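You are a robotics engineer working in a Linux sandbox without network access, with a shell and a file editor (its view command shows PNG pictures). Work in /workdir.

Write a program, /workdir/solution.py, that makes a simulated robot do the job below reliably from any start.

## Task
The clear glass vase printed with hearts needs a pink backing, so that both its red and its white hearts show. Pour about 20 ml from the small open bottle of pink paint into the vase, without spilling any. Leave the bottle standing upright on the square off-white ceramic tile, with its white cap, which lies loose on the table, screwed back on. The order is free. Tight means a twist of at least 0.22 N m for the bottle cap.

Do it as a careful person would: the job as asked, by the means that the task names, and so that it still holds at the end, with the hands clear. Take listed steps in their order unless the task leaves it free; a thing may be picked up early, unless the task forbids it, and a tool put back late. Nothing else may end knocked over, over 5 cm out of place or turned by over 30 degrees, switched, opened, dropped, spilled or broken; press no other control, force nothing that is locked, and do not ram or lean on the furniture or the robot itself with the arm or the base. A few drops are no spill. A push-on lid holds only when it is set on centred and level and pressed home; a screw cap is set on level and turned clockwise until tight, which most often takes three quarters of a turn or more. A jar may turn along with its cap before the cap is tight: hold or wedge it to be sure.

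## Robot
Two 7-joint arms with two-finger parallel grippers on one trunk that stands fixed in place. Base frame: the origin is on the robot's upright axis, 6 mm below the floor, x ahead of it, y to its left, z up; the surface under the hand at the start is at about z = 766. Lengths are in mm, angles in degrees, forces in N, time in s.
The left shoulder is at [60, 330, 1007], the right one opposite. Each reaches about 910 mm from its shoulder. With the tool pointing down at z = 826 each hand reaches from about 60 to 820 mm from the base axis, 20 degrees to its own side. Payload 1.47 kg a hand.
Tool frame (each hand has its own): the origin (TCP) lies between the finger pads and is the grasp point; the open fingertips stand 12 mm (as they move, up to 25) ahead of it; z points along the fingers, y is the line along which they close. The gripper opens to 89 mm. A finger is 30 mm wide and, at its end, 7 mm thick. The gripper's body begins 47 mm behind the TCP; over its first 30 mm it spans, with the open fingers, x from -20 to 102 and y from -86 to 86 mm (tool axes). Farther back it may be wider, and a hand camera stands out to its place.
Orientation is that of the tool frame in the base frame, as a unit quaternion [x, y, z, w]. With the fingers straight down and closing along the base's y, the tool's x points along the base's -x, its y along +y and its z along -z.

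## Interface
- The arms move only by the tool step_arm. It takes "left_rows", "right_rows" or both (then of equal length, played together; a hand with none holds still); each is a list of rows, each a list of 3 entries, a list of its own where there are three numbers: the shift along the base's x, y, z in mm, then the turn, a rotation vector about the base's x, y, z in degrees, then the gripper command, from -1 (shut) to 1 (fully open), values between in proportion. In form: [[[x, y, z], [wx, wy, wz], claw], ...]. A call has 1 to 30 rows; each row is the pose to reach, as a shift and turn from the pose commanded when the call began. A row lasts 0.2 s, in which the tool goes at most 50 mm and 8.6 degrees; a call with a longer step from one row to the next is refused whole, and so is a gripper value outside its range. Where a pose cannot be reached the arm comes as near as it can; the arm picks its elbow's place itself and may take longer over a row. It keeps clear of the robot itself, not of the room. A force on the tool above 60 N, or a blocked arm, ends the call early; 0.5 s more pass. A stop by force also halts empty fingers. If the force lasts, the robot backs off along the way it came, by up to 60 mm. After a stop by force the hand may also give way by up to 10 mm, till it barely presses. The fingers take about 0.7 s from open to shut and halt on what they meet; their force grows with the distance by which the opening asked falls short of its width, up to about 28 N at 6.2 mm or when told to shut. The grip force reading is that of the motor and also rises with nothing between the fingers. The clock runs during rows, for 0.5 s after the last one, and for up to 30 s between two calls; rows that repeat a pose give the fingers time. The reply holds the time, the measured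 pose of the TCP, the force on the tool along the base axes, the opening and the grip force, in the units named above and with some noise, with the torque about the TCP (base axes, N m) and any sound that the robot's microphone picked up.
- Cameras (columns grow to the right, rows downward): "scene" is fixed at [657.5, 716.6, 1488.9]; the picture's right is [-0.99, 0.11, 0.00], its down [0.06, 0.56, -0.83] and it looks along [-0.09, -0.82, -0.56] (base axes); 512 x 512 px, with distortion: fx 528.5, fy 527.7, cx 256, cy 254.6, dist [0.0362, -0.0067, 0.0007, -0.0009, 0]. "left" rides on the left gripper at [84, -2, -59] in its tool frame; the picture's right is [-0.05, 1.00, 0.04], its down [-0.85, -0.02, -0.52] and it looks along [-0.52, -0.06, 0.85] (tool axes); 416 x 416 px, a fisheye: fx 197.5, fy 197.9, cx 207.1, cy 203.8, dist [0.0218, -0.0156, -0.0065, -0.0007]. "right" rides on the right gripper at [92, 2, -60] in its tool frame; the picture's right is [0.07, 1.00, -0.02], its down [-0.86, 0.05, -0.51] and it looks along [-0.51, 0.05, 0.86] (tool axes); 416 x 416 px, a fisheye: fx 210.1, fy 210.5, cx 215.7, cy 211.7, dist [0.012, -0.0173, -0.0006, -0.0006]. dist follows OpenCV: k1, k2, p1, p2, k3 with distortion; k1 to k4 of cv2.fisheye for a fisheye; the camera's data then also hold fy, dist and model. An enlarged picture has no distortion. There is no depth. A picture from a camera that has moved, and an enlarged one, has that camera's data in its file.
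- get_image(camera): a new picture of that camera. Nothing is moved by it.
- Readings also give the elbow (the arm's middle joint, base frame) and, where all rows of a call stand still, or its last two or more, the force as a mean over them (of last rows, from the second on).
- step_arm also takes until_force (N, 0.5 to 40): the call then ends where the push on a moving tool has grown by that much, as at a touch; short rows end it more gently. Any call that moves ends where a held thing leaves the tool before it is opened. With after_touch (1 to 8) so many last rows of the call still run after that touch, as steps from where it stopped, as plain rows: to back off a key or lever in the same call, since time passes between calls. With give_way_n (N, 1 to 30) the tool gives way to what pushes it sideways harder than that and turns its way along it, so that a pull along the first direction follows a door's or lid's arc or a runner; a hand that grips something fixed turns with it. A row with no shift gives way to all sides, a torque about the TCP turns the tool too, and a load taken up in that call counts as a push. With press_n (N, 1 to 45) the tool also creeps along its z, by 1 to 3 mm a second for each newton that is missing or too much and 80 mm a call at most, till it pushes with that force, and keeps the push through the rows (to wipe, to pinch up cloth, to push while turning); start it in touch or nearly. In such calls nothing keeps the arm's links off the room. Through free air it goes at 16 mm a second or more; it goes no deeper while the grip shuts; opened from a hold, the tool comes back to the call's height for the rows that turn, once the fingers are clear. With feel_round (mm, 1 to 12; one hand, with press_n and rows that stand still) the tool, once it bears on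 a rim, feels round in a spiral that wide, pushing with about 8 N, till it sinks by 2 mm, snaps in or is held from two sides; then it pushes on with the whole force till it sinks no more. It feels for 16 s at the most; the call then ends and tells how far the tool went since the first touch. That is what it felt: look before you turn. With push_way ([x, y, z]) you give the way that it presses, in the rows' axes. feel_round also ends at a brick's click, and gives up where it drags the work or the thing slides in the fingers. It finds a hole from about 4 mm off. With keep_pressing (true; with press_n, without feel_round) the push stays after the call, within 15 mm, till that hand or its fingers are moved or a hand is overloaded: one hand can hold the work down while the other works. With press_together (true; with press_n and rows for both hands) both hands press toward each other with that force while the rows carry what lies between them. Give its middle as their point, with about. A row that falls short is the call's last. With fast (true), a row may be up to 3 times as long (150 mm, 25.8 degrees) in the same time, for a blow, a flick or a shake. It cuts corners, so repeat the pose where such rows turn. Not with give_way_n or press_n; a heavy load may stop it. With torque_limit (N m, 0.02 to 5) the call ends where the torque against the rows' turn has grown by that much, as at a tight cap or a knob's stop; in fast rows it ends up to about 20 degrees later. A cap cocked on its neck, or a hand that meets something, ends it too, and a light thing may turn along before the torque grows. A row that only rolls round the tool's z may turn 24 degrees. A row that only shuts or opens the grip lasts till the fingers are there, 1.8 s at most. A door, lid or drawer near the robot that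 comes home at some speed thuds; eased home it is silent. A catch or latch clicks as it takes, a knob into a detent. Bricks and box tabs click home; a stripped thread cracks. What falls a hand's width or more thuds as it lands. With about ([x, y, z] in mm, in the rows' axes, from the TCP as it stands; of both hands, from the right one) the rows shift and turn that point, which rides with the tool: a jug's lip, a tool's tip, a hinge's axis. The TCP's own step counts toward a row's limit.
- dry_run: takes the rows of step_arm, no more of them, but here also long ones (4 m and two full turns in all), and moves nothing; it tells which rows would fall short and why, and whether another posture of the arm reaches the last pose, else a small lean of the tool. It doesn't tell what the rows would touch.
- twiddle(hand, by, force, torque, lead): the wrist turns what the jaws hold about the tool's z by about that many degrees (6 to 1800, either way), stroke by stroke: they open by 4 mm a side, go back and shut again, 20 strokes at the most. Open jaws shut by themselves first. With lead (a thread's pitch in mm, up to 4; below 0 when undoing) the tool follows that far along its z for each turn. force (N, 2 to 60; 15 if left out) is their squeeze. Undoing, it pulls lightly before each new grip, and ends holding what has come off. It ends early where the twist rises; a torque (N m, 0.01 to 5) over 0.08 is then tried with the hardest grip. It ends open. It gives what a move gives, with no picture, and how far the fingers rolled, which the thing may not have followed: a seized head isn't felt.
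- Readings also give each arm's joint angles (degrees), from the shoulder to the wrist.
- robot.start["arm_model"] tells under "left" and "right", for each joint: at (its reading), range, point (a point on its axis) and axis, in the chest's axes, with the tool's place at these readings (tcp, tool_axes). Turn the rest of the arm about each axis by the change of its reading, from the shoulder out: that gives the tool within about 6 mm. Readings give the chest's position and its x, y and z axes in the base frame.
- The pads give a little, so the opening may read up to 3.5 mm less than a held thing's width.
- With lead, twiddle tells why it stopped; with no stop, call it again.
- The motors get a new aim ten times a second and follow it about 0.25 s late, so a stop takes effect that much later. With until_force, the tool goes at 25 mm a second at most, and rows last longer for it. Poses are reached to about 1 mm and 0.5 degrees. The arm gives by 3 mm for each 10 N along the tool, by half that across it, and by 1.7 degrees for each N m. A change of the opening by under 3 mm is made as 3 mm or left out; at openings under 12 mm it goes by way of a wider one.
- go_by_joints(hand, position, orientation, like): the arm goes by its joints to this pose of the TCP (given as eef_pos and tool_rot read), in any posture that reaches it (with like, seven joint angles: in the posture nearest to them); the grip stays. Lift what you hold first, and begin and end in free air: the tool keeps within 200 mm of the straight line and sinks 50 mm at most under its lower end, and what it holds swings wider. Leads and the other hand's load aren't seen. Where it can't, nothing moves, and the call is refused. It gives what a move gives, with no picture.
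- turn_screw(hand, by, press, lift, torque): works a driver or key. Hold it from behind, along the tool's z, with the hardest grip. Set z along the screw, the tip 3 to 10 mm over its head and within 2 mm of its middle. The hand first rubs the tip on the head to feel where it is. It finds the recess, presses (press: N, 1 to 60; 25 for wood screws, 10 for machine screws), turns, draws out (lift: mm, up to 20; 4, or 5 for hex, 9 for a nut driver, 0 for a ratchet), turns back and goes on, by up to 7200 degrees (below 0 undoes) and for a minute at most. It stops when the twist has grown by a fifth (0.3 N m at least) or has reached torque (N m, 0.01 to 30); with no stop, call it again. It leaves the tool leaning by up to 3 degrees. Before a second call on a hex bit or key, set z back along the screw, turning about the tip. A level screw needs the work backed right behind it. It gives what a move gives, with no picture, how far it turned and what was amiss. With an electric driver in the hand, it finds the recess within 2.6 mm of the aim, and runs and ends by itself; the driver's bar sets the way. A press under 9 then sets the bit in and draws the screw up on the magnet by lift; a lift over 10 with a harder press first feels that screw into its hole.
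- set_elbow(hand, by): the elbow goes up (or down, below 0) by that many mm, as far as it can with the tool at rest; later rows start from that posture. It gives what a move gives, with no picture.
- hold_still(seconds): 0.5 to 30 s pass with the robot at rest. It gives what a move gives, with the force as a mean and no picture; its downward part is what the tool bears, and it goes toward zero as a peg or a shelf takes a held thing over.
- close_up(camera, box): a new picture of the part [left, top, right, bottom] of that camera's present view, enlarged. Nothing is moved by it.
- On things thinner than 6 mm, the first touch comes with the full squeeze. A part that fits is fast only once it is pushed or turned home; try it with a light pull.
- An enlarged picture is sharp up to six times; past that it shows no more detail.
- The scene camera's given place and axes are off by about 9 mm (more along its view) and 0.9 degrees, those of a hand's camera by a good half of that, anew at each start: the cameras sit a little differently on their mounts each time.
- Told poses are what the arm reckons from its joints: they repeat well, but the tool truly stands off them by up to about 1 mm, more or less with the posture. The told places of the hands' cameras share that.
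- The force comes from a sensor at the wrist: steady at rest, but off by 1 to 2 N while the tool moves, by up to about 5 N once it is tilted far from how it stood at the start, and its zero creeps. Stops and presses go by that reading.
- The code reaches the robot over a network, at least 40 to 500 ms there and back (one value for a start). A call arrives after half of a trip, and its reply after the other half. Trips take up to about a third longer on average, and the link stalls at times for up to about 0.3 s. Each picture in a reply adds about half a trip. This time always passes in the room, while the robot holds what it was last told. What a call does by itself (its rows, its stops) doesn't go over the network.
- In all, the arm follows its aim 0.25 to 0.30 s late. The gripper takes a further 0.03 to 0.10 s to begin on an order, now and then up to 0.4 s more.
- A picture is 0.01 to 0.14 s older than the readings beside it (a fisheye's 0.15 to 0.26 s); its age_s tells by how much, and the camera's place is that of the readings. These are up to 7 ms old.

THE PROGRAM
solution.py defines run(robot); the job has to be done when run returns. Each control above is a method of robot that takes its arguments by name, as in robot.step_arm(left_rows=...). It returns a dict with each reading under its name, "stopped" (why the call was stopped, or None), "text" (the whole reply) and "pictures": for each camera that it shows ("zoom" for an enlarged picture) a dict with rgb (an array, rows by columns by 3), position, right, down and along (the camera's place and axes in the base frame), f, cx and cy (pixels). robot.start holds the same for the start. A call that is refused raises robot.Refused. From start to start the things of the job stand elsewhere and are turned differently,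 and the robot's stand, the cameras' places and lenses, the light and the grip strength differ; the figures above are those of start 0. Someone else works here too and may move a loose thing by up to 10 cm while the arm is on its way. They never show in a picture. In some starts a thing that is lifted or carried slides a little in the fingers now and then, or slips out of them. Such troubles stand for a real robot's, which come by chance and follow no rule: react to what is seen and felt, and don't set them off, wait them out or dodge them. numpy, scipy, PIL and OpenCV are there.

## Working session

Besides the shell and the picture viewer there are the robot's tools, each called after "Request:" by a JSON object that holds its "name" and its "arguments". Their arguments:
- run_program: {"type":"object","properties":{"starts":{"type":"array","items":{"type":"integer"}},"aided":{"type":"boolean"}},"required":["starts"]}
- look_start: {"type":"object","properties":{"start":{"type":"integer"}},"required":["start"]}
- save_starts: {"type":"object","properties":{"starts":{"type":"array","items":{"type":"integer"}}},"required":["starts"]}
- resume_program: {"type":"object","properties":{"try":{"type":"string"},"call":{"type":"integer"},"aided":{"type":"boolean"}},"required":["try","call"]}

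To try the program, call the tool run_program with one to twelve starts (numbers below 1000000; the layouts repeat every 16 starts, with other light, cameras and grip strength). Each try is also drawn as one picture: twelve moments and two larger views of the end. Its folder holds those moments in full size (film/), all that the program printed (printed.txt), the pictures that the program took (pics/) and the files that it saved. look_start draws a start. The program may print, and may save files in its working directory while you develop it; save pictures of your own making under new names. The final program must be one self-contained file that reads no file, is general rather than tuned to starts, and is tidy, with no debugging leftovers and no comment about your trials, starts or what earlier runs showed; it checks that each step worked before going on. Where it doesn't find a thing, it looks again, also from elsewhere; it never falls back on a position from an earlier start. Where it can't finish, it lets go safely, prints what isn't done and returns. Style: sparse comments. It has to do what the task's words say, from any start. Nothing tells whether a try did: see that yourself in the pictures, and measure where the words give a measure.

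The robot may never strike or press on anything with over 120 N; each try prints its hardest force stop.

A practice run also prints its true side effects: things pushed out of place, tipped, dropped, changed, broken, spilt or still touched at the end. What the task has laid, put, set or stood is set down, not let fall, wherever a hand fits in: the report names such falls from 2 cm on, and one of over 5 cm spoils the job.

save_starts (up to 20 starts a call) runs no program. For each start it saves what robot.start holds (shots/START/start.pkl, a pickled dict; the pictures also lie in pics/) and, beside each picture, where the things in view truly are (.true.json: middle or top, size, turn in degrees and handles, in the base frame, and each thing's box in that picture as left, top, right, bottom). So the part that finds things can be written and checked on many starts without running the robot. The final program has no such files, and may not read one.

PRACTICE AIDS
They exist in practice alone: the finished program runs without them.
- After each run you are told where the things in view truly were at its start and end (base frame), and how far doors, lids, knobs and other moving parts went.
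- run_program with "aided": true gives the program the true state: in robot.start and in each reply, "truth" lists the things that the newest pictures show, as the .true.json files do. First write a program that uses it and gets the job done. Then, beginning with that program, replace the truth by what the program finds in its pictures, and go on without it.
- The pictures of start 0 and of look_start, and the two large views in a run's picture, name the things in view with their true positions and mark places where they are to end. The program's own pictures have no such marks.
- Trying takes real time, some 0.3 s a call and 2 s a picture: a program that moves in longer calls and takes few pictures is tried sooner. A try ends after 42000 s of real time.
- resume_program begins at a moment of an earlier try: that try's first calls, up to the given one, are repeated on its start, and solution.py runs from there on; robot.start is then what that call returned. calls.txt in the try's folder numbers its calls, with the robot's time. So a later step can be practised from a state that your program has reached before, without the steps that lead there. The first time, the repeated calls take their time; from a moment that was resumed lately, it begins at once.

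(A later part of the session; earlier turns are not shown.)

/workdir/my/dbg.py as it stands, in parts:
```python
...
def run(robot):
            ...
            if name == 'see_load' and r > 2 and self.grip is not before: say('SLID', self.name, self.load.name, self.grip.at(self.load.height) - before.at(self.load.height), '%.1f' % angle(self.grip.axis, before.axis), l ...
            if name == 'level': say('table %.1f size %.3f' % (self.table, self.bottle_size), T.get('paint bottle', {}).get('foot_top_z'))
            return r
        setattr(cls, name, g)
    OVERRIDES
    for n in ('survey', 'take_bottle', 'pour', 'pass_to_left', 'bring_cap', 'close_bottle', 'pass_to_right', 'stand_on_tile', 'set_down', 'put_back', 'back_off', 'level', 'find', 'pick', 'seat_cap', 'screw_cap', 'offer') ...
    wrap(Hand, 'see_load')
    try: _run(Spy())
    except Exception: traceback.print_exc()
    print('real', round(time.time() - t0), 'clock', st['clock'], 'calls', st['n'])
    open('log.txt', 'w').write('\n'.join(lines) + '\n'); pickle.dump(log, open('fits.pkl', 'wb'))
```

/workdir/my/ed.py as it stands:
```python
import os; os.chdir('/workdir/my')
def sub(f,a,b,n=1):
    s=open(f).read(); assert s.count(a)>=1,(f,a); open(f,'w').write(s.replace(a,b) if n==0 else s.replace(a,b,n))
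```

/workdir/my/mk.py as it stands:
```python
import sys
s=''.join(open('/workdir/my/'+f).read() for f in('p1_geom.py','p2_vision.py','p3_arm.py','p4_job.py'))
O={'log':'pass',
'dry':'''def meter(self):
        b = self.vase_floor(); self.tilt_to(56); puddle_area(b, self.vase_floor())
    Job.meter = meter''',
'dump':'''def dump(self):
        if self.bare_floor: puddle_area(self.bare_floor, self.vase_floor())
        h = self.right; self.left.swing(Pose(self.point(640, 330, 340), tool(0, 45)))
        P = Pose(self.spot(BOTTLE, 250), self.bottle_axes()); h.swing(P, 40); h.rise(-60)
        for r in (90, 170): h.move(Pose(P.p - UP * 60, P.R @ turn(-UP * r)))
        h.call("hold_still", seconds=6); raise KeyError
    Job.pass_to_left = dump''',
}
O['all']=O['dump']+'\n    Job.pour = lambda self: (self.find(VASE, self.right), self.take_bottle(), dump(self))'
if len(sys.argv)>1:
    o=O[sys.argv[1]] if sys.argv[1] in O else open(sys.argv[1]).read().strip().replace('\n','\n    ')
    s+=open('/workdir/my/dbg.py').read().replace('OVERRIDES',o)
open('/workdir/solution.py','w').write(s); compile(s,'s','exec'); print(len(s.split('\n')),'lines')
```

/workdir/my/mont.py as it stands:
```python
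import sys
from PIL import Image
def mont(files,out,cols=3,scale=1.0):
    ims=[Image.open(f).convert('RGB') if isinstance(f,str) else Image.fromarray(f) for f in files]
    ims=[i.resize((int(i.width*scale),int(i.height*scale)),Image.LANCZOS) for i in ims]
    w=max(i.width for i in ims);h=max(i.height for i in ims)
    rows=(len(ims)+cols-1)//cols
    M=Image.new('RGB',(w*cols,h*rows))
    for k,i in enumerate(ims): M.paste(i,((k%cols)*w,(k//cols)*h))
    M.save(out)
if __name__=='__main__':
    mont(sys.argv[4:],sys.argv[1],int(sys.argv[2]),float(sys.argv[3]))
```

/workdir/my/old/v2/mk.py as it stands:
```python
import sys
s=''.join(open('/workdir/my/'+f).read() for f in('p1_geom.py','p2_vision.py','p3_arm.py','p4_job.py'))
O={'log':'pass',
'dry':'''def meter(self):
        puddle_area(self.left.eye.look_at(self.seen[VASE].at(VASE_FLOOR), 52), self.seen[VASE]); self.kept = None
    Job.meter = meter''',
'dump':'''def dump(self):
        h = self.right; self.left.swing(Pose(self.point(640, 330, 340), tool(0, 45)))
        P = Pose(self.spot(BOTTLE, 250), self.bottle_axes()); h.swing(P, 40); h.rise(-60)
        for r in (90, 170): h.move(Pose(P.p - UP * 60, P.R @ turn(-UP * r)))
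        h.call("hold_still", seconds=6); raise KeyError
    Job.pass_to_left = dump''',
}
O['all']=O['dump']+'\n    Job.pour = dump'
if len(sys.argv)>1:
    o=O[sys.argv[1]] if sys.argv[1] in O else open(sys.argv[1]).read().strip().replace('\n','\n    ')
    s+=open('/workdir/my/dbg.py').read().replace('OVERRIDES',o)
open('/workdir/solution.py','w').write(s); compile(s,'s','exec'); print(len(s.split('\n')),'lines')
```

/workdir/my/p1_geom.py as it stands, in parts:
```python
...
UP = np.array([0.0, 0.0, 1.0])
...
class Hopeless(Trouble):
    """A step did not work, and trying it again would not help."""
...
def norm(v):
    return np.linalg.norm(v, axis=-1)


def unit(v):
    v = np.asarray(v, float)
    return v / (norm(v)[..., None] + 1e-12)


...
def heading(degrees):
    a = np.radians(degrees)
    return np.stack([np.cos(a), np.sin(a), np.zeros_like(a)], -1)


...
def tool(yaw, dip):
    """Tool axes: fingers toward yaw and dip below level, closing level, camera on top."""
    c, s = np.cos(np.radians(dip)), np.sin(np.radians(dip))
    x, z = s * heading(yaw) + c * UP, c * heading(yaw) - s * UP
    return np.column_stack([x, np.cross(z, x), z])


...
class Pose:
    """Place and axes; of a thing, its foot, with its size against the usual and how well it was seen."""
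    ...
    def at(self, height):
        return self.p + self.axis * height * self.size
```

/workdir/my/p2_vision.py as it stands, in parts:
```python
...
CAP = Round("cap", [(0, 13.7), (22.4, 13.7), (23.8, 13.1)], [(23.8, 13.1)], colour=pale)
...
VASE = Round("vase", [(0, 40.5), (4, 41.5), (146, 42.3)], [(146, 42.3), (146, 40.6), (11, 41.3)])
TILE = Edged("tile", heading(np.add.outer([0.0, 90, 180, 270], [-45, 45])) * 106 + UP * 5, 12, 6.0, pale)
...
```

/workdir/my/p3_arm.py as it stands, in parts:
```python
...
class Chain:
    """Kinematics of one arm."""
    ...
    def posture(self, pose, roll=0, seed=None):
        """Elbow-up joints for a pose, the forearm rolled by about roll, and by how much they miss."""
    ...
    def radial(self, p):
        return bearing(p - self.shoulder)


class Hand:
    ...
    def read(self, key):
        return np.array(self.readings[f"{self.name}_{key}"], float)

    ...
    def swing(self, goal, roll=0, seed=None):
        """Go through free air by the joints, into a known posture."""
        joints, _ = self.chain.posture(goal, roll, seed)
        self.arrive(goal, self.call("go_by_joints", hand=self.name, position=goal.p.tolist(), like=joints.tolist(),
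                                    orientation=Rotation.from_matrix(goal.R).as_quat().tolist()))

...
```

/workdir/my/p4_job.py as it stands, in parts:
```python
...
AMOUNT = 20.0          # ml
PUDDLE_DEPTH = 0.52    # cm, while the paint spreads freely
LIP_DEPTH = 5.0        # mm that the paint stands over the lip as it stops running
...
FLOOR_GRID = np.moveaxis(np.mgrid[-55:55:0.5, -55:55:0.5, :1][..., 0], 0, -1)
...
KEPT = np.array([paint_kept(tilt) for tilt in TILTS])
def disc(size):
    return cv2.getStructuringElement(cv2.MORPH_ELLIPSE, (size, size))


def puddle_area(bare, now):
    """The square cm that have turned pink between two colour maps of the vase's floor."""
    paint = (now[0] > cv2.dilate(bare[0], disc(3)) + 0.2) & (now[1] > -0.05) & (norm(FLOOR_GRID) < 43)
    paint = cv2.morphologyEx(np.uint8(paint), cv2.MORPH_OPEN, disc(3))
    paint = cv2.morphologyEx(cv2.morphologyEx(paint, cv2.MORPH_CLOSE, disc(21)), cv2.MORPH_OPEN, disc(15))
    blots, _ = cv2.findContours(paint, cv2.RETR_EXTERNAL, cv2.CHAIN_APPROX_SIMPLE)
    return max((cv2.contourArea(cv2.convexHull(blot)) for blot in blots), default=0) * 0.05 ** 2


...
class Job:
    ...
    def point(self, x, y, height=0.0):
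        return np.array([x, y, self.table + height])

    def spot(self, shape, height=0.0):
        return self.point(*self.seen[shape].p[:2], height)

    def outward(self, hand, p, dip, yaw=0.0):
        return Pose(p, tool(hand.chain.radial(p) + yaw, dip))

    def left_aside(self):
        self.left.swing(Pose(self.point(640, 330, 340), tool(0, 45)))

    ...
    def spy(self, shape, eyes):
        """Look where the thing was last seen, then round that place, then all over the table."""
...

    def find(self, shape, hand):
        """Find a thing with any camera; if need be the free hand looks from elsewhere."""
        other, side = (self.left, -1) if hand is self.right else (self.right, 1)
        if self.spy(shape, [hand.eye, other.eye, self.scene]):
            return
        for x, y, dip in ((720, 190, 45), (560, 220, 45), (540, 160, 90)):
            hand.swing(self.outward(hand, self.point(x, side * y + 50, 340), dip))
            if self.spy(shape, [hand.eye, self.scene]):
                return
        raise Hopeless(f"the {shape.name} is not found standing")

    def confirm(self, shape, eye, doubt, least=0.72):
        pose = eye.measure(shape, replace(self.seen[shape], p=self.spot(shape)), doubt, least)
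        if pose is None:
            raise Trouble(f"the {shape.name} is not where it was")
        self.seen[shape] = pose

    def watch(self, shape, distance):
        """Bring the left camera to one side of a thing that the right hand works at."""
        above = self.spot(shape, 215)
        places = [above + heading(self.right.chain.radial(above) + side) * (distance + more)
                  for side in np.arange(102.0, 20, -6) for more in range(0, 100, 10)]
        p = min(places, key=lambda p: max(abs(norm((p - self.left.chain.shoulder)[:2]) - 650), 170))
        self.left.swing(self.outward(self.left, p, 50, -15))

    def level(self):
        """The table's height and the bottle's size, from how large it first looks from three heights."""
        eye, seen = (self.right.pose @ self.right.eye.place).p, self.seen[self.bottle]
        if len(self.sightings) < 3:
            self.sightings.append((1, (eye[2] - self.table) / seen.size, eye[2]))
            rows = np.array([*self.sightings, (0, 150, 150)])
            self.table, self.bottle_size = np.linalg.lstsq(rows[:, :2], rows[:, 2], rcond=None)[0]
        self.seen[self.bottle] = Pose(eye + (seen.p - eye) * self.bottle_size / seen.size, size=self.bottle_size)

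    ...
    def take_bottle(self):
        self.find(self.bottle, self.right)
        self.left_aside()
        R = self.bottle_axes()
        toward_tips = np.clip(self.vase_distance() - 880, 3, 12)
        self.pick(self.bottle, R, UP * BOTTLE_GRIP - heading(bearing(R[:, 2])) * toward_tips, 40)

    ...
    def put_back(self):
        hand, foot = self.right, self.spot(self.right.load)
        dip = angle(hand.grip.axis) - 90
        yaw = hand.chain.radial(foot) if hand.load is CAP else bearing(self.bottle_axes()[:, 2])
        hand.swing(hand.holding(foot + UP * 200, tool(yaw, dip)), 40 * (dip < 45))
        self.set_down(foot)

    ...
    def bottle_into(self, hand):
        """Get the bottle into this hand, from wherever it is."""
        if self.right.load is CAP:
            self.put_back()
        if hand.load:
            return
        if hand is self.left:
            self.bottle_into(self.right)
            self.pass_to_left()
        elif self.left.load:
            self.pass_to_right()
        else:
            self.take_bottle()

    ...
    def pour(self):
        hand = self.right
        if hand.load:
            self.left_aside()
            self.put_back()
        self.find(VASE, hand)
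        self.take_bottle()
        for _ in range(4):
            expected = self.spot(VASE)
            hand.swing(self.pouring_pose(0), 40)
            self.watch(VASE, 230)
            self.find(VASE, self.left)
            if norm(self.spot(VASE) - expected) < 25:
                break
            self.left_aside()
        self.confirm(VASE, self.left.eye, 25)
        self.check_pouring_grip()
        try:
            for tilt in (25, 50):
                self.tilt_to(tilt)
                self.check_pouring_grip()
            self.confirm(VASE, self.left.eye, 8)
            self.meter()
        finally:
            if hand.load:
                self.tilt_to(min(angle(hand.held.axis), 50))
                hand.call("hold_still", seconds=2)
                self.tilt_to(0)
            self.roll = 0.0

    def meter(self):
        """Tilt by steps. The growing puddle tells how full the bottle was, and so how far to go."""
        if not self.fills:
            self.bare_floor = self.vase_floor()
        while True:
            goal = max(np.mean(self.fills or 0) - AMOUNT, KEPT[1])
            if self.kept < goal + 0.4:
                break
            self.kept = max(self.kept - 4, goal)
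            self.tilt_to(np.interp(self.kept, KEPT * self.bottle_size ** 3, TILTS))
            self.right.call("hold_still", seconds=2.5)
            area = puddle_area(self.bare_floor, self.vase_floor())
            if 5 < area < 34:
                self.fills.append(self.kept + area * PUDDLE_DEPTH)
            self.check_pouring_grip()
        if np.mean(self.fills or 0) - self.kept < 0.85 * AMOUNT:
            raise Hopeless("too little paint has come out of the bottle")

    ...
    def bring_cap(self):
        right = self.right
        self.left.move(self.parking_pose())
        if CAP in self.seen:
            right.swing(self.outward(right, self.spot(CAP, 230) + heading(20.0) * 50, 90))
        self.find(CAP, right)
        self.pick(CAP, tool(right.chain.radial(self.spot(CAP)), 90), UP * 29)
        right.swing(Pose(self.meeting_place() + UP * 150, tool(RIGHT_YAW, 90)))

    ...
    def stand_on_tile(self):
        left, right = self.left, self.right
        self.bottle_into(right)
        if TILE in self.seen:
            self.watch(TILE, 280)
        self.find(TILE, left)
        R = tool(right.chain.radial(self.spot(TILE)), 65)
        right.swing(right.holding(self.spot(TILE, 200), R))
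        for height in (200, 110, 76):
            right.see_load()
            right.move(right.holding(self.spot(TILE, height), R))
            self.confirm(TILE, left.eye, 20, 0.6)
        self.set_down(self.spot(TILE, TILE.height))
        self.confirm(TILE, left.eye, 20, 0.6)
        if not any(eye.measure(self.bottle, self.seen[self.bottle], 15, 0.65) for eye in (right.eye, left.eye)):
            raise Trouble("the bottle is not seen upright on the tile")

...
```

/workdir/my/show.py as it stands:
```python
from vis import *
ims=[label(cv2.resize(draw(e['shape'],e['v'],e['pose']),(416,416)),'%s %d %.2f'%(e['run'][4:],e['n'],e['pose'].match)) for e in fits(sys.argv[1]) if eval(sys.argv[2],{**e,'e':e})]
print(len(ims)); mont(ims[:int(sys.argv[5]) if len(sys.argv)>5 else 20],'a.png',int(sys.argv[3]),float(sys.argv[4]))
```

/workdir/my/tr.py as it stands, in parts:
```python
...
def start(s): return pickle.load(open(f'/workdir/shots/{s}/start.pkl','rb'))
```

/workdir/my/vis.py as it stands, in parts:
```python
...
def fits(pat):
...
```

```bash
cd /workdir/my && python - <<'E'
from ed import sub
sub('dbg.py',"    except Exception: traceback.print_exc()","    except StopIteration: pass\n    except Exception: traceback.print_exc()")
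sub('mk.py',"raise KeyError","raise StopIteration")
E
grep -v 'fingers\|> level\|table' ../runs/017_start108/log.txt | cut -c1-130 | sed 's/tilt 0.0 //' | head -48
```

```text
  0   0.0 > survey
  3   0.0 fit paint bottle <genexpr> measure [530.2   3.4 762. ] size 1.002 match 0.88 err [-6.8 -7.6  6.6] 0
  5   0.0 fit vase <genexpr> measure [889.4  22.  762. ] size 1.005 match 0.92 err [ -4.6 -10.    7.3] 0
  7   0.0 fit cap <genexpr> measure [ 463.8 -164.5  762. ] size 1.011 match 1.00 err [-8.2 -7.5  7.1] 0
  9   0.0 fit tile <genexpr> measure [681.3 -35.4 762. ] size 0.994 match 1.00 err [-6.7 -9.4  7. ] 0
 19  21.6 > pour
 19  21.6 > find
 20  21.6 fit vase looks measure [889.  34. 762.] size 0.990 match 0.91 err [-5.   2.   6.2] 0
 20  21.6 > take_bottle
 20  21.6 > find
 21  21.6 fit paint bottle looks measure [565.2 -17.3 762. ] size 0.960 match 0.32 err [ 28.2 -28.3   4.8] 0
 23  21.6 fit paint bottle looks measure [564.3  26.4 762. ] size 0.922 match 0.21 err [27.3 15.4  3.3] 0
 25  21.6 fit paint bottle <genexpr> measure [574.7  41.1 762. ] size 0.929 match 0.24 err [37.7 30.1  3.6] 0
 26  21.6 fit paint bottle looks measure [556.9 -21.8 762. ] size 0.920 match 0.28 err [ 19.9 -32.8   3.2] 0
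 29  21.6 fit paint bottle <genexpr> measure [423.6 270.3 762. ] size 0.955 match 0.43 err [-113.4  259.3    4.6] 0
 30  21.6 fit paint bottle <genexpr> measure [1023.4   -8.   762. ] size 0.985 match 0.36 err [486.4 -19.    5.9] 0
 31  21.6 fit paint bottle <genexpr> measure [ 818.5 -405.8  762. ] size 1.053 match 0.26 err [ 281.5 -416.8    8.7] 0
 33  21.6 fit paint bottle <genexpr> measure [ 806.  -376.3  762. ] size 1.062 match 0.48 err [ 269.  -387.3    9.1] 0
 34  21.6 fit paint bottle <genexpr> measure [447.1  18.2 762. ] size 0.943 match 0.21 err [-89.9   7.2   4.1] 0
 35  21.6 fit paint bottle <genexpr> measure [762.7 150.3 762. ] size 1.041 match 0.22 err [225.7 139.3   8.2] 0
 37  21.6 fit paint bottle <genexpr> measure [979.6 -98.  762. ] size 1.077 match 0.30 err [ 442.6 -109.     9.7] 0
 38  21.6 fit paint bottle <genexpr> measure [ 972.1 -182.7  762. ] size 0.959 match 0.36 err [ 435.1 -193.7    4.8] 0
 39  21.6 fit paint bottle <genexpr> measure [977.3 -73.2 762. ] size 0.920 match 0.33 err [440.3 -84.2   3.2] 0
 40  21.6 fit paint bottle <genexpr> measure [726.5 110.7 762. ] size 0.920 match 0.36 err [189.5  99.7   3.2] 0
 42  45.8 fit paint bottle looks measure [561.3 -19.9 762. ] size 0.920 match 0.28 err [ 24.3 -30.9   3.2] 0
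 44  45.8 fit paint bottle looks measure [511.7  37.4 762. ] size 1.066 match 0.22 err [-25.3  26.4   9.3] 0
 47  45.8 fit paint bottle <genexpr> measure [413.4 284.1 762. ] size 1.067 match 0.44 err [-123.6  273.1    9.3] 0
 48  45.8 fit paint bottle <genexpr> measure [ 818.2 -402.7  762. ] size 1.010 match 0.27 err [ 281.2 -413.7    6.9] 0
 49  45.8 fit paint bottle <genexpr> measure [800.4 149.9 762. ] size 1.031 match 0.33 err [263.4 138.9   7.8] 0
 50  45.8 fit paint bottle <genexpr> measure [1023.6   -5.   762. ] size 1.004 match 0.45 err [486.6 -16.    6.7] 0
 52  45.8 fit paint bottle <genexpr> measure [979.5 -98.  762. ] size 1.072 match 0.30 err [ 442.5 -109.     9.5] 0
 53  45.8 fit paint bottle <genexpr> measure [ 972.1 -182.8  762. ] size 0.964 match 0.36 err [ 435.1 -193.8    5. ] 0
 54  45.8 fit paint bottle <genexpr> measure [977.3 -73.2 762. ] size 0.920 match 0.34 err [440.3 -84.2   3.2] 0
 55  45.8 fit paint bottle <genexpr> measure [726.9 110.2 762. ] size 0.935 match 0.39 err [189.9  99.2   3.8] 0
 57  61.2 fit paint bottle looks measure [534.4   9.2 762. ] size 0.981 match 0.51 err [-2.6 -1.8  5.7] 0
 59  61.2 fit paint bottle <genexpr> measure [534.8   9.6 762. ] size 0.981 match 0.49 err [-2.2 -1.4  5.7] 0
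 60  61.2 fit paint bottle looks measure [530.3   3.4 762. ] size 1.003 match 0.88 err [-6.7 -7.6  6.6] 0
 61  66.4 > pick
 64  69.8 fit paint bottle confirm measure [534.2  13.5 762. ] size 0.974 match 0.95 err [-2.8  2.5  5.4] 0
 67  77.4 fit paint bottle confirm measure [534.6  13.5 753. ] size 1.008 match 0.93 err [-2.4  2.5 -2.2] 0
 70  83.3 fit paint bottle confirm measure [534.2  13.4 755. ] size 1.001 match 0.91 err [-2.8  2.4 -0.4] 0
 73  89.2 fit paint bottle g see_load [537.   17.1 808.7] tilt 5.9 size 0.995 match 0.51 err [-3.5  3.7 20.8] 0
 74  89.2 fit paint bottle g see_load [534.5  13.9 787.7] tilt 0.4 size 0.995 match 0.96 err [-2.7  2.7  0. ] 0
 74  89.2 SLID right paint bottle [-24.8   0.   14. ] 0.4
 75  96.4 STOP step_arm stopped in row 20 (right hand): the force on the tool changed by as much as was asked; the [523.2, 8.9, 83
 78 102.4 > back_off
 80 104.6 > pour
 80 104.6 > find
```

```bash
cd /workdir/runs/017_start108 && ls pics | tr '\n' ' ' | cut -c1-900; cd /workdir/my; python show.py '017_start108' 'n in (21,26,42,57)' 4 0.6; python - <<'E'
import glob
from mont import mont
from PIL import Image
fs=[f for f in sorted(glob.glob('/workdir/runs/017_start108/pics/*.png')) if 'zoom' not in f]
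print([f[-14:] for f in fs]); mont(fs[-8:],'b.png',4,0.5); mont(['a.png','b.png'],'a.png',1,1)
E
```

```text
000_left.json 000_left.png 000_right.json 000_right.png 000_scene.json 000_scene.png 001_scene.json 001_scene.png 002_zoom.json 002_zoom.png 003_zoom.json 003_zoom.png 004_scene.json 004_scene.png 005_zoom.json 005_zoom.png 006_zoom.json 006_zoom.png 007_zoom.json 007_zoom.png 008_scene.json 008_scene.png 009_zoom.json 009_zoom.png 013_left.json 013_left.png 014_zoom.json 014_zoom.png 015_zoom.json 015_zoom.png 019_right.json 019_right.png 020_zoom.json 020_zoom.png 021_zoom.json 021_zoom.png 022_zoom.json 022_zoom.png 023_zoom.json 023_zoom.png 024_zoom.json 024_zoom.png 026_zoom.json 026_zoom.png 027_zoom.json 027_zoom.png 028_zoom.json 028_zoom.png 029_zoom.json 029_zoom.png 030_zoom.json 030_zoom.png 031_zoom.json 031_zoom.png 032_zoom.json 032_zoom.png 033_zoom.json 033_zoom.png 035_zoom.json 035_zoom.png 036_zoom.json 036_zoom.png 037_zoom.json 037_zoom.png 038_zoom.json 038_zoom.p
4
['s/000_left.png', '/000_right.png', '/000_scene.png', '/001_scene.png', '/004_scene.png', '/008_scene.png', 's/013_left.png', '/019_right.png']
```

View /workdir/my/a.png

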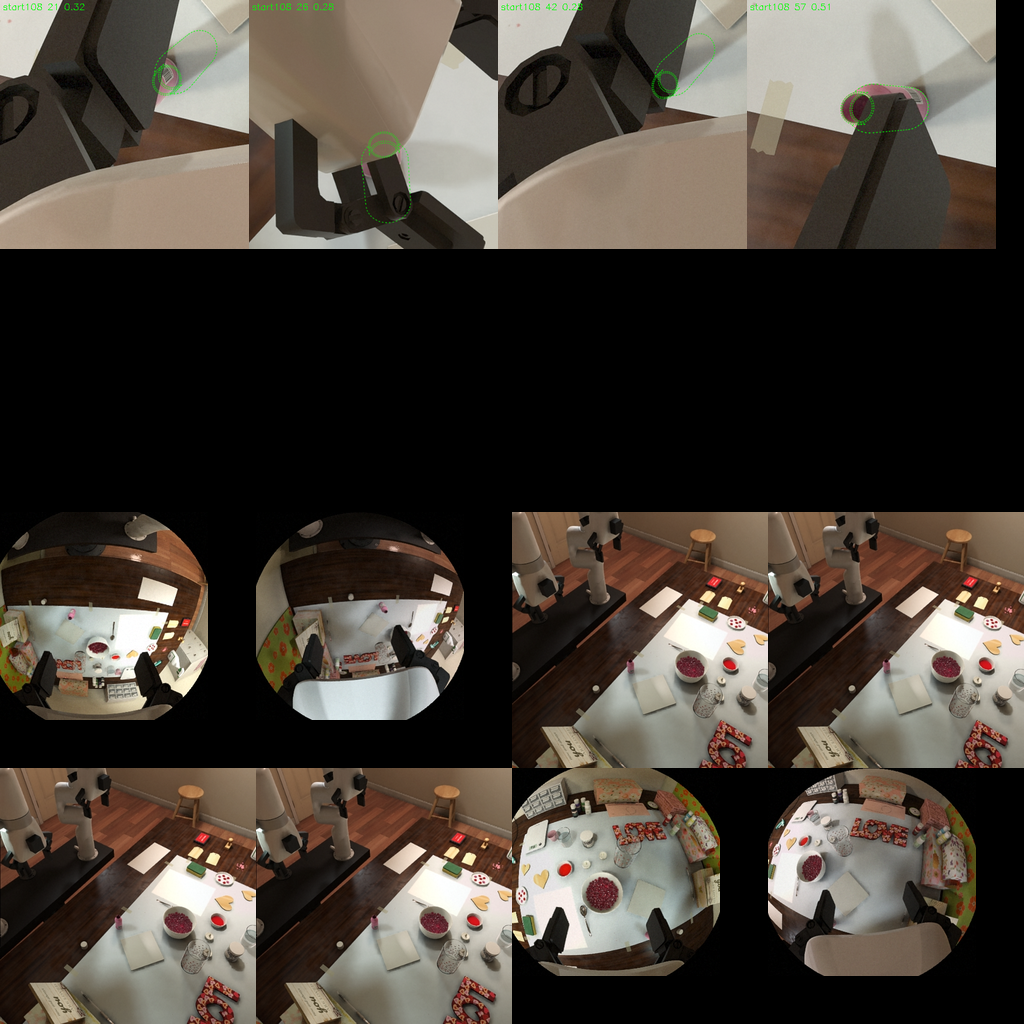

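```bash
cd /workdir/my && python - <<'E'
from ed import sub
f='p4_job.py'
s=open(f).read()
i=s.index('    def find(self'); j=s.index('    def confirm')
s=s[:i]+'''    def lookout(self, hand, spot):
        """A pose with the camera over a spot, the fingers out of its way."""
        out = (spot - hand.chain.shoulder) * [1, 1, 0]
        reach = np.clip(norm(out) - 70, 380, 700)
        return self.outward(hand, spot - out + unit(out) * reach + UP * 310, np.interp(reach, [420, 620], [90, 45]))

    def beside(self, shape):
        """A pose for the left camera to one side of a thing that the right hand works at."""
        above, distance = self.spot(shape, 215), 280 if shape is TILE else 230
        places = [above + heading(self.right.chain.radial(above) + side) * (distance + more)
                  for side in np.arange(102.0, 20, -6) for more in range(0, 100, 10)]
        p = min(places, key=lambda p: max(abs(norm((p - self.left.chain.shoulder)[:2]) - 650), 170))
        return self.outward(self.left, p, 50, -15)

    def find(self, shape, hand):
        """The free hand looks for a thing, from several places if need be."""
        other, y = (self.left, -130) if hand is self.right else (self.right, 220)
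        poses = [self.lookout(hand, self.point(x, y + dy)) for x, dy in ((620, -50), (780, 0), (480, 0), (620, 80))]
        if shape in self.seen:
            poses.insert(0, self.lookout(hand, self.spot(shape)) if hand is self.right else self.beside(shape))
        for pose in poses:
            with suppress(Trouble):
                hand.swing(pose)
            if self.spy(shape, [hand.eye, other.eye, self.scene]):
                return
        raise Hopeless(f"the {shape.name} is not found standing")

'''+s[j:]
i=s.index('    def watch(self'); j=s.index('    def level')
s=s[:i]+s[j:]
open(f,'w').write(s)
sub(f,'''        self.find(self.bottle, self.right)
        self.left_aside()
''','''        self.left_aside()
        self.find(self.bottle, self.right)
''')
sub(f,'''        if hand.load:
            self.left_aside()
            self.put_back()
        self.find(VASE, hand)''','''        self.left_aside()
        if hand.load:
            self.put_back()
        self.find(VASE, hand)''')
sub(f,"            self.watch(VASE, 230)\n","")
sub(f,'''        if CAP in self.seen:
            right.swing(self.outward(right, self.spot(CAP, 230) + heading(20.0) * 50, 90))
''','')
sub(f,'''        if TILE in self.seen:
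            self.watch(TILE, 280)
''','')
E
python mk.py dump
```

```text
1051 lines
```

Request:
{"name": "run_program", "arguments": {"starts": [102,108,96,97,98], "aided": true}}

```text
start 102: the program ran to its end; ended at 160 s after 94 calls; force stops 0; side effects: paint pink tipped; spilled 18 ml or g; spilled 18 ml, and the words allow no drop; paint pink is still touched; something was spilt; picture: runs/018_start102/film.png
truly, at the start (base frame, mm): paint bottle middle [665.0, -43.0, 809.0], turned -142.0 degrees; heart print vase middle [812.0, 54.0, 840.0], turned -101.0 degrees; ceramic tile middle [536.0, -11.0, 770.0], turned 176.0 degrees
truly, at the end (base frame, mm): paint bottle middle [675.0, -42.0, 960.0], turned 155.0 degrees; heart print vase middle [812.0, 54.0, 840.0], turned -101.0 degrees; ceramic tile middle [536.0, -11.0, 770.0], turned 176.0 degrees; bottle cap middle [500.0, -146.0, 779.0], turned -109.0 degrees; butterfly box flap middle [691.0, -323.0, 823.0], turned to -0.0 degrees (shut 0.0, open 95.0); paint brush middle [715.0, -289.0, 771.0], turned -6.0 degrees; string art plaque middle [655.0, -358.0, 930.0], turned 158.0 degrees; gem bowl middle [798.0, 221.0, 807.0], turned -71.0 degrees; teaspoon middle [644.0, 288.0, 774.0], turned 0.0 degrees; white paper sheet middle [665.0, 423.0, 768.0], its own corners [[516.0, 517.0, 768.0], [537.0, 302.0, 768.0], [815.0, 329.0, 768.0], [794.0, 544.0, 768.0]], 100% lying open; LED tea light middle [900.0, 157.0, 785.0], turned -86.0 degrees; butterfly box lid middle [672.0, -395.0, 853.0], turned to -0.0 degrees (shut 0.0, open 115.0); butterfly box middle [672.0, -393.0, 809.0], turned 165.0 degrees; LED tea light middle [920.0, 230.0, 785.0], turned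 -112.0 degrees; paint dish middle [898.0, 334.0, 781.0], turned -94.0 degrees; round bead case middle [843.0, -428.0, 909.0], turned -87.0 degrees
truly, parts that move: butterfly box flap turns from 0 (shut) to 95 (open) degrees: -0 at the start, -0 to -0 on the way, -0 at the end; easel strut turns from 0 (shut) to 45 (open) degrees: 45.2 at the start, 45.2 to 45.2 on the way, 45.2 at the end; butterfly box lid turns from 0 (shut) to 115 (open) degrees: -0 at the start, -0 to -0 on the way, -0 at the end; bead case lid turns from 0 (shut) to 130 (open) degrees: -0 at the start, -0 to -0 on the way, -0 at the end
 73 111.6 puddle 19.9 kept 24.0 tilt 85.8 []
 78 119.3 puddle 33.7 kept 20.0 tilt 88.0 [34.3]
 82 124.8 puddle 40.0 kept 16.0 tilt 90.0 [34.3 37.5]
 88 138.5 puddle 43.7 kept 16.0 tilt 0.2 [34.3 37.5]
real 855 clock 159.7 calls 94

start 108: the program ran to its end; ended at 157 s after 100 calls; force stops 0; side effects: paint pink tipped; spilled 13 ml or g; spilled 13 ml, and the words allow no drop; paint pink is still touched; something was spilt; picture: runs/018_start108/film.png
truly, at the start (base frame, mm): paint bottle middle [537.0, 11.0, 797.0], turned -72.0 degrees; heart print vase middle [894.0, 32.0, 828.0], turned 10.0 degrees; ceramic tile middle [688.0, -26.0, 758.0], turned -126.0 degrees; bottle cap middle [472.0, -157.0, 767.0], turned -67.0 degrees; string art plaque middle [604.0, -384.0, 917.0], turned 167.0 degrees
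truly, at the end (base frame, mm): paint bottle middle [551.0, 17.0, 942.0], turned 119.0 degrees; heart print vase middle [894.0, 32.0, 828.0], turned 10.0 degrees; ceramic tile middle [688.0, -26.0, 758.0], turned -126.0 degrees; bottle cap middle [472.0, -157.0, 767.0], turned -67.0 degrees; gem bowl middle [766.0, 158.0, 794.0], turned -144.0 degrees; teaspoon middle [670.0, 251.0, 762.0], turned 0.0 degrees; white paper sheet middle [690.0, 391.0, 755.0], its own corners [[548.0, 496.0, 755.0], [553.0, 280.0, 755.0], [832.0, 286.0, 755.0], [827.0, 502.0, 755.0]], 100% lying open; butterfly box flap middle [634.0, -344.0, 811.0], turned to -0.0 degrees (shut 0.0, open 95.0); sponge middle [681.0, 560.0, 771.0]; string art plaque middle [604.0, -384.0, 917.0], turned 167.0 degrees; paint brush middle [684.0, -318.0, 759.0], turned -5.0 degrees; paint dish middle [909.0, 298.0, 769.0], turned -130.0 degrees; large wooden heart middle [892.0, 437.0, 758.0], turned -81.0 degrees; LED tea light middle [908.0, 197.0, 773.0], turned -51.0 degrees; LED tea light middle [933.0, 116.0, 773.0], turned -81.0 degrees; flat back gem middle [820.0, 571.0, 762.0], turned -73.0 degrees
truly, parts that move: butterfly box flap turns from 0 (shut) to 95 (open) degrees: -0 at the start, -0 to -0 on the way, -0 at the end; butterfly box lid turns from 0 (shut) to 115 (open) degrees: -0 at the start, -0 to -0 on the way, -0 at the end; bead case lid turns from 0 (shut) to 130 (open) degrees: -0 at the start, -0 to -0 on the way, -0 at the end
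 73 101.5 puddle 12.6 kept 24.0 tilt 85.6 []
 78 108.4 puddle 23.6 kept 20.0 tilt 87.4 [30.5]
 83 115.8 puddle 31.3 kept 16.0 tilt 90.1 [30.5 32.3]
 88 123.5 puddle 38.9 kept 12.0 tilt 93.9 [30.5 32.3 32.3]
 94 136.1 puddle 42.4 kept 12.0 tilt 15.1 [30.5 32.3 32.3]
real 885 clock 156.6 calls 100

start 96: the program ran to its end; ended at 153 s after 98 calls; force stops 0; side effects: paint pink tipped; spilled 16 ml or g; spilled 16 ml, and the words allow no drop; paint pink is still touched; something was spilt; picture: runs/018_start96/film.png
truly, at the start (base frame, mm): paint bottle middle [648.0, -239.0, 807.0], turned 173.0 degrees; heart print vase middle [894.0, -250.0, 839.0], turned 59.0 degrees; ceramic tile middle [570.0, 128.0, 769.0], turned 149.0 degrees; string art plaque middle [602.0, -389.0, 922.0], turned 171.0 degrees; bottle cap middle [494.0, -164.0, 778.0], turned -151.0 degrees
truly, at the end (base frame, mm): paint bottle middle [659.0, -242.0, 961.0], turned -166.0 degrees; heart print vase middle [894.0, -250.0, 839.0], turned 59.0 degrees; ceramic tile middle [570.0, 128.0, 769.0], turned 149.0 degrees; string art plaque middle [602.0, -389.0, 922.0], turned 171.0 degrees; butterfly box flap middle [629.0, -346.0, 822.0], turned to -0.0 degrees (shut 0.0, open 95.0); paint brush middle [694.0, -308.0, 770.0], turned -3.0 degrees; butterfly box lid middle [626.0, -420.0, 851.0], turned to -0.0 degrees (shut 0.0, open 115.0); bottle cap middle [494.0, -164.0, 778.0], turned -151.0 degrees; butterfly box middle [626.0, -418.0, 808.0], turned 178.0 degrees; round bead case middle [814.0, -459.0, 907.0], turned -92.0 degrees; bead case lid middle [813.0, -484.0, 927.0], turned to -0.0 degrees (shut 0.0, open 130.0); teaspoon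 middle [646.0, 260.0, 773.0], turned -11.0 degrees; white paper sheet middle [696.0, 402.0, 766.0], its own corners [[553.0, 506.0, 766.0], [559.0, 290.0, 766.0], [838.0, 297.0, 766.0], [832.0, 513.0, 766.0]], 100% lying open; rose print box flap middle [957.0, -363.0, 838.0], turned to 0.0 degrees (shut 0.0, open 95.0); wild flower box lid middle [927.0, -460.0, 945.0], turned 178.0 degrees; wild flower box middle [927.0, -460.0, 916.0], turned 178.0 degrees
truly, parts that move: butterfly box flap turns from 0 (shut) to 95 (open) degrees: -0 at the start, -0 to -0 on the way, -0 at the end; butterfly box lid turns from 0 (shut) to 115 (open) degrees: -0 at the start, -0 to -0 on the way, -0 at the end; bead case lid turns from 0 (shut) to 130 (open) degrees: -0 at the start, -0 to -0 on the way, -0 at the end; rose print box flap turns from 0 (shut) to 95 (open) degrees: 0 at the start, 0 to 0 on the way, 0 at the end; rose print box lid turns from 0 (shut) to 115 (open) degrees: -0 at the start, -0 to -0 on the way, -0 at the end
 73 102.0 puddle 19.7 kept 24.0 tilt 85.7 []
 78 109.0 puddle 30.8 kept 20.0 tilt 87.7 [34.2]
 83 116.3 puddle 38.2 kept 16.0 tilt 90.1 [34.2 36. ]
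 87 121.2 puddle 41.5 kept 15.1 tilt 91.5 [34.2 36. ]
 92 131.9 puddle 43.9 kept 15.1 tilt 0.5 [34.2 36. ]
real 843 clock 153.2 calls 98

start 97: the program ran to its end; ended at 179 s after 114 calls; force stops 0; side effects: paint pink tipped; spilled 2 ml, and the words allow no drop; paint pink is still touched; picture: runs/018_start97/film.png
truly, at the start (base frame, mm): paint bottle middle [720.0, -83.0, 797.0], turned 165.0 degrees; heart print vase middle [816.0, -154.0, 829.0], turned 35.0 degrees; ceramic tile middle [542.0, -43.0, 759.0], turned 108.0 degrees; bottle cap middle [443.0, -193.0, 768.0], turned -114.0 degrees; string art plaque middle [589.0, -412.0, 919.0], turned 171.0 degrees
truly, at the end (base frame, mm): paint bottle middle [732.0, -84.0, 950.0], turned -119.0 degrees; heart print vase middle [816.0, -154.0, 829.0], turned 35.0 degrees; ceramic tile middle [542.0, -43.0, 759.0], turned 108.0 degrees; gem bowl middle [757.0, 138.0, 795.0], turned -136.0 degrees; LED tea light middle [885.0, 86.0, 773.0], turned -69.0 degrees; paint brush middle [646.0, -337.0, 760.0], turned -11.0 degrees; butterfly box flap middle [616.0, -369.0, 812.0], turned to -0.0 degrees (shut 0.0, open 95.0); white paper sheet middle [658.0, 377.0, 756.0], its own corners [[517.0, 483.0, 756.0], [519.0, 267.0, 756.0], [798.0, 270.0, 756.0], [796.0, 486.0, 756.0]], 100% lying open; bottle cap middle [443.0, -193.0, 768.0], turned -114.0 degrees; teaspoon middle [637.0, 237.0, 763.0], turned 0.0 degrees; nozzle cap middle [941.0, -342.0, 866.0], turned -159.0 degrees; LED tea light middle [878.0, 178.0, 773.0], turned -76.0 degrees; string art plaque middle [589.0, -412.0, 919.0], turned 171.0 degrees; glue bottle middle [941.0, -342.0, 807.0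], turned -159.0 degrees; jar lid middle [988.0, 153.0, 823.0], turned -152.0 degrees; rose print box flap middle [906.0, -393.0, 829.0], turned to 0.0 degrees (shut 0.0, open 95.0)
truly, parts that move: butterfly box flap turns from 0 (shut) to 95 (open) degrees: -0 at the start, -0 to -0 on the way, -0 at the end; butterfly box lid turns from 0 (shut) to 115 (open) degrees: -0 at the start, -0 to -0 on the way, -0 at the end; rose print box flap turns from 0 (shut) to 95 (open) degrees: 0 at the start, 0 to 0 on the way, 0 at the end; bead case lid turns from 0 (shut) to 130 (open) degrees: -0 at the start, -0 to -0 on the way, -0 at the end; rose print box lid turns from 0 (shut) to 115 (open) degrees: -0 at the start, -0 to -0 on the way, -0 at the end
Trouble: too little paint has come out of the bottle.
108 159.5 puddle 29.1 kept 4.0 tilt 0.2 []
real 1130 clock 178.7 calls 114

start 98: the program ran to its end; ended at 190 s after 140 calls; force stops 0; side effects: none; picture: runs/018_start98/film.png
truly, at the start (base frame, mm): paint bottle middle [522.0, -279.0, 811.0], turned -117.0 degrees; heart print vase middle [909.0, -197.0, 843.0], turned -108.0 degrees; ceramic tile middle [659.0, -108.0, 773.0], turned -27.0 degrees; string art plaque middle [599.0, -427.0, 932.0], turned 168.0 degrees; easel strut middle [591.0, -467.0, 906.0], turned to 45.2 degrees (shut 0.0, open 45.0)
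truly, at the end (base frame, mm): paint bottle middle [659.0, -106.0, 817.0], turned -88.0 degrees; heart print vase middle [909.0, -197.0, 843.0], turned -108.0 degrees; ceramic tile middle [659.0, -108.0, 773.0], turned -27.0 degrees; teaspoon middle [652.0, 218.0, 777.0], turned 2.0 degrees; bottle cap middle [459.0, -197.0, 782.0], turned -148.0 degrees; gem bowl middle [771.0, 102.0, 809.0], turned -133.0 degrees; butterfly box flap middle [627.0, -386.0, 826.0], turned to -0.0 degrees (shut 0.0, open 95.0); paint brush middle [653.0, -348.0, 774.0], turned -1.0 degrees; string art plaque middle [599.0, -427.0, 932.0], turned 168.0 degrees; LED tea light middle [890.0, 66.0, 787.0], turned -116.0 degrees; white paper sheet middle [698.0, 358.0, 770.0], its own corners [[561.0, 470.0, 770.0], [555.0, 254.0, 770.0], [834.0, 246.0, 770.0], [840.0, 462.0, 770.0]], 100% lying open; butterfly box lid middle [621.0, -460.0, 855.0], turned to -0.0 degrees (shut 0.0, open 115.0); butterfly box middle [622.0, -458.0, 812.0], turned 175.0 degrees; nozzle cap middle [962.0, -369.0, 879.0], turned -154.0 degrees; round bead case middle [769.0, -509.0, 912.0], turned -95.0 degrees; LED tea light middle [936.0, 139.0, 787.0], turned -86.0 degrees
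truly, parts that move: easel strut turns from 0 (shut) to 45 (open) degrees: 45.2 at the start, 45.2 to 45.2 on the way, 45.2 at the end; butterfly box flap turns from 0 (shut) to 95 (open) degrees: -0 at the start, -0 to -0 on the way, -0 at the end; butterfly box lid turns from 0 (shut) to 115 (open) degrees: -0 at the start, -0 to -0 on the way, -0 at the end; bead case lid turns from 0 (shut) to 130 (open) degrees: -0 at the start, -0 to -0 on the way, -0 at the end; rose print box flap turns from 0 (shut) to 95 (open) degrees: 0 at the start, 0 to 0 on the way, 0 at the end; rose print box lid turns from 0 (shut) to 115 (open) degrees: -0 at the start, -0 to -0 on the way, -0 at the end
 66  96.4 puddle 5.5 kept 32.0 tilt 80.8 []
 71 103.6 puddle 13.4 kept 28.0 tilt 83.4 [34.9]
 76 110.9 puddle 21.7 kept 24.0 tilt 85.6 [34.9 35. ]
 81 118.3 puddle 30.8 kept 20.0 tilt 87.7 [34.9 35.  35.3]
 86 125.7 puddle 37.0 kept 16.0 tilt 89.9 [34.9 35.  35.3 36. ]
 91 133.2 puddle 44.6 kept 15.3 tilt 91.0 [34.9 35.  35.3 36. ]
 97 146.6 puddle 44.8 kept 15.3 tilt 0.5 [34.9 35.  35.3 36. ]
Trouble: a move of the right arm was refused: it found no way there; nothing moved.
101 150.6 puddle 46.3 kept 15.3 tilt 0.5 [34.9 35.  35.3 36. ]
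Trouble: a move of the right arm was refused: it found no way there; nothing moved.
105 153.1 puddle 46.3 kept 15.3 tilt 0.5 [34.9 35.  35.3 36. ]
Trouble: a move of the right arm was refused: it found no way there; nothing moved.
109 155.7 puddle 46.1 kept 15.3 tilt 0.5 [34.9 35.  35.3 36. ]
Trouble: a move of the right arm was refused: it found no way there; nothing moved.
113 158.1 puddle 46.0 kept 15.3 tilt 0.5 [34.9 35.  35.3 36. ]
Trouble: a move of the right arm was refused: it found no way there; nothing moved.
Not done: the cap is not screwed on.
real 991 clock 189.0 calls 140
```

```bash
cd /workdir/my && sed -n '/> pour/,/kept 36/p' ../runs/018_start97/log.txt | grep -E 'vase|puddle|SLID' | cut -c1-140; python show.py '018_start97' '(kind=="puddle" and kept in (44,28,24,20,12,4)) or (kind=="vase" and n>45)' 4 0.6
```

```text
 22  26.1 fit vase looks measure [ 814.6 -159.6  762. ] tilt 0.0 size 0.983 match 0.93 err [-1.4 -5.6  4.8] 0
 42  60.4 fit vase looks measure [ 816.3 -156.1  756.5] tilt 0.0 size 1.001 match 0.83 err [ 0.3 -2.1  0.6] 0
 43  60.4 fit vase confirm measure [ 815.8 -153.7  756.5] tilt 0.0 size 1.003 match 0.93 err [-0.2  0.3  0.7] 0
 49  69.0 fit vase confirm measure [ 815.6 -153.3  756.5] tilt 0.0 size 1.004 match 0.95 err [-0.4  0.7  0.8] 0
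 53  76.0 puddle 0.0 kept 44.0 tilt 70.8 []
 57  81.0 puddle 0.0 kept 40.0 tilt 75.6 []
 61  85.8 puddle 0.0 kept 36.0 tilt 78.2 []
8
```

View /workdir/my/a.png

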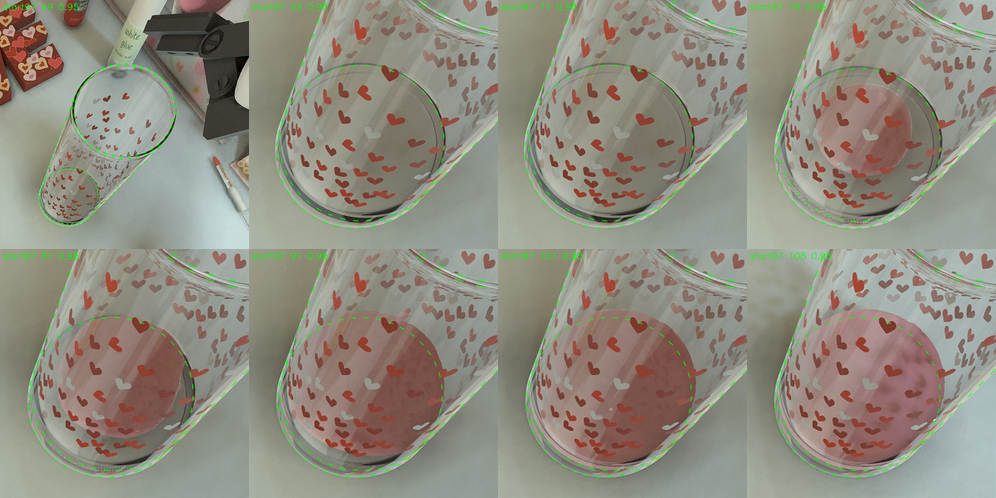

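```bash
cd /workdir/my && cat > t12.py <<'E'
from vis import *
exec(open('p4_job.py').read().split('# ---------------------------------------------------------------- the job')[0])
np.set_printoptions(precision=2)
from itertools import groupby
for run,es in groupby([e for e in fits('01[68]*') if e['kind']=='puddle'],key=lambda e:e['run']):
    es=list(es); emp=[e for e in es if e['kept']==36][0]; full=[e for e in es if e['kept']==16][0]
    out=[run]
    for w in (0,0.7):
        for e,r,q in((emp,43,(50,99)),(full,22,(5,50))):
            b=e['bare'][0]+w*e['bare'][1]; n=e['now'][0]+w*e['now'][1]; d=n-b
            m=(norm(FLOOR_GRID)<r)&(cv2.dilate(b,disc(5))<np.median(b)+0.1)
            out.append(np.percentile(d[m],q))
    print(*out)
E
python t12.py; sed -n '/> pick/,/> level/p' ../runs/018_start98/log.txt | head -3; grep -n go_by ../runs/018_start98/calls.txt | cut -c1-330 | sed -n 7,12p
```

```text
016_start102 [0.   0.02] [0.3  0.44] [0.   0.02] [0.38 0.57]
016_start107 [-0.    0.01] [0.1  0.57] [-0.    0.02] [0.11 0.7 ]
016_start108 [-0.    0.02] [0.15 0.42] [-0.    0.03] [0.19 0.51]
018_start102 [0.   0.02] [0.31 0.44] [0.   0.02] [0.38 0.57]
018_start108 [-0.    0.02] [0.26 0.43] [-0.    0.03] [0.32 0.52]
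018_start96 [0.   0.04] [0.09 0.31] [0.   0.04] [0.1  0.34]
018_start97 [0.   0.03] [0.13 0.25] [0.   0.02] [0.15 0.28]
018_start98 [0.   0.03] [0.2  0.27] [0.   0.02] [0.26 0.34]
 25  29.4 > pick
 28  35.2 fit paint bottle confirm measure [ 523.2 -279.2  762. ] tilt 0.0 size 1.019 match 0.96 err [ 1.2 -0.2 -6.7] 0
 28  35.2 > level
27:27 35.2 s go_by_joints
40:40 62.3 s go_by_joints
41:41 64.7 s go_by_joints
98:98 149.2 s go_by_joints
101:101 151.8 s go_by_joints
104:104 154.3 s go_by_joints
```

```bash
cd /workdir/my && python - <<'E'
from ed import sub
f='p4_job.py'
sub(f,'PUDDLE_DEPTH = 0.52 ','PUDDLE_DEPTH = 0.43 ')
sub(f,'''    """The square cm that have turned pink between two colour maps of the vase's floor."""
    paint = (now[0] > cv2.dilate(bare[0], disc(3)) + 0.2) & (now[1] > -0.05) & (norm(FLOOR_GRID) < 43)
    paint = cv2.morphologyEx(np.uint8(paint), cv2.MORPH_OPEN, disc(3))
''','''    """The square cm that have turned pink between two colour maps of the vase's floor."""
    red, blue, _ = np.subtract(now, bare)
    pinker = (red + 0.6 * blue) * (norm(FLOOR_GRID) < 43)
    paint = cv2.morphologyEx(np.uint8(pinker > max(0.1, 0.4 * np.quantile(pinker, 0.99))), cv2.MORPH_OPEN, disc(3))
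''')
sub(f,'''            goal = max(np.mean(self.fills or 0) - AMOUNT, KEPT[1])
''','''            goal = max(np.median(self.fills) - AMOUNT, KEPT[1]) if self.fills else 0.6 * AMOUNT
''')
sub(f,'if 5 < area < 34:','if 5 < area < 45:')
sub(f,'''        if np.mean(self.fills or 0) - self.kept < 0.85 * AMOUNT:
            raise Hopeless("too little paint has come out of the bottle")''','''        if not self.fills or np.median(self.fills) - self.kept < 0.85 * AMOUNT:
            raise Hopeless("too little paint is seen in the vase")''')
E
cat > t13.py <<'E'
from vis import *
exec(open('p4_job.py').read().split('# ---------------------------------------------------------------- the job')[0])
from itertools import groupby
for run,es in groupby([e for e in fits(sys.argv[1]) if e['kind']=='puddle'],key=lambda e:e['run']):
    print(run,' '.join('%.0f:%.1f(%.1f)'%(e['kept'],a,e['kept']+a*PUDDLE_DEPTH) for e in es for a in [puddle_area(e['bare'],e['now'])] if a))
E
python t13.py '01[568]*'; python mk.py >/dev/null; cat > t14.py <<'E'
import sys; sys.path.insert(0,'/workdir'); from solution import *; import tr
np.set_printoptions(precision=1,suppress=True,linewidth=170)
st=tr.start(2); c=Chain(st['arm_model']['right'],np.array(st['chest position'])); print(c.range)
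for p in ([523,-279,992],[523,-279,1022],[523,-279,822],[460,-279,992],[430,-279,992],[905,-197,1020]):
    p=np.array(p,float); print(p,*c.posture(Pose(p,tool(c.radial(p)-12,30)),40))
E
python t14.py
```

```text
015_start100 
015_start103 
015_start104 
015_start35 
016_start102 24:21.2(33.1) 20:32.6(34.0) 16:40.2(33.3)
016_start107 24:10.7(28.6) 20:21.1(29.1) 16:31.6(29.6) 12:38.8(28.7) 11:43.4(29.7)
016_start108 28:6.1(30.6) 24:16.5(31.1) 20:25.7(31.0) 16:32.3(29.9) 12:39.4(29.4)
018_start102 24:20.1(32.6) 20:34.0(34.6) 16:40.5(33.4) 16:44.2(35.0)
018_start108 24:12.7(29.5) 20:23.7(30.2) 16:31.5(29.6) 12:39.3(28.9) 12:42.8(30.4)
018_start96 24:20.3(32.7) 20:31.5(33.5) 16:39.4(32.9) 15:43.0(33.6) 15:44.6(34.3)
018_start97 24:18.4(31.9) 20:32.0(33.8) 16:38.9(32.7) 12:44.6(31.2) 8:48.9(29.0) 4:49.5(25.3) 4:49.9(25.5)
018_start98 32:6.3(34.7) 28:14.8(34.3) 24:23.4(34.1) 20:32.8(34.1) 16:38.1(32.4) 15:44.9(34.6) 15:45.2(34.7) 15:39.9(32.5) 15:40.2(32.6) 15:40.0(32.5) 15:40.1(32.5)
[[-175. -116. -175.   -3. -175.  -95. -175.]
 [ 175.  118.  175.  181.  175.  178.  175.]]
[ 523. -279.  992.] [ -1.4 -12.4  26.4 159.3  47.6 -31.5 -21.9] 0.008710067080036138
[ 523. -279. 1022.] [-19.2 -23.3  40.3 159.3  40.8 -19.5 -13.6] 0.004339851233771054
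[ 523. -279.  822.] [  2.1  33.   16.7 156.2  25.  -70.9  -5.6] 0.00652914704030308
[ 460. -279.  992.] [ -3.8 -30.4  33.6 172.   45.7 -23.5 -12.6] 0.0441918941259905
[ 430. -279.  992.] [ -2.1 -41.7  36.9 177.3  48.6 -16.5 -10.7] 0.2091213049679434
[ 905. -197. 1020.] [ 33.5  59.4 -41.3  59.8  37.5  12.3  -1. ] 0.0020733664635646915
```

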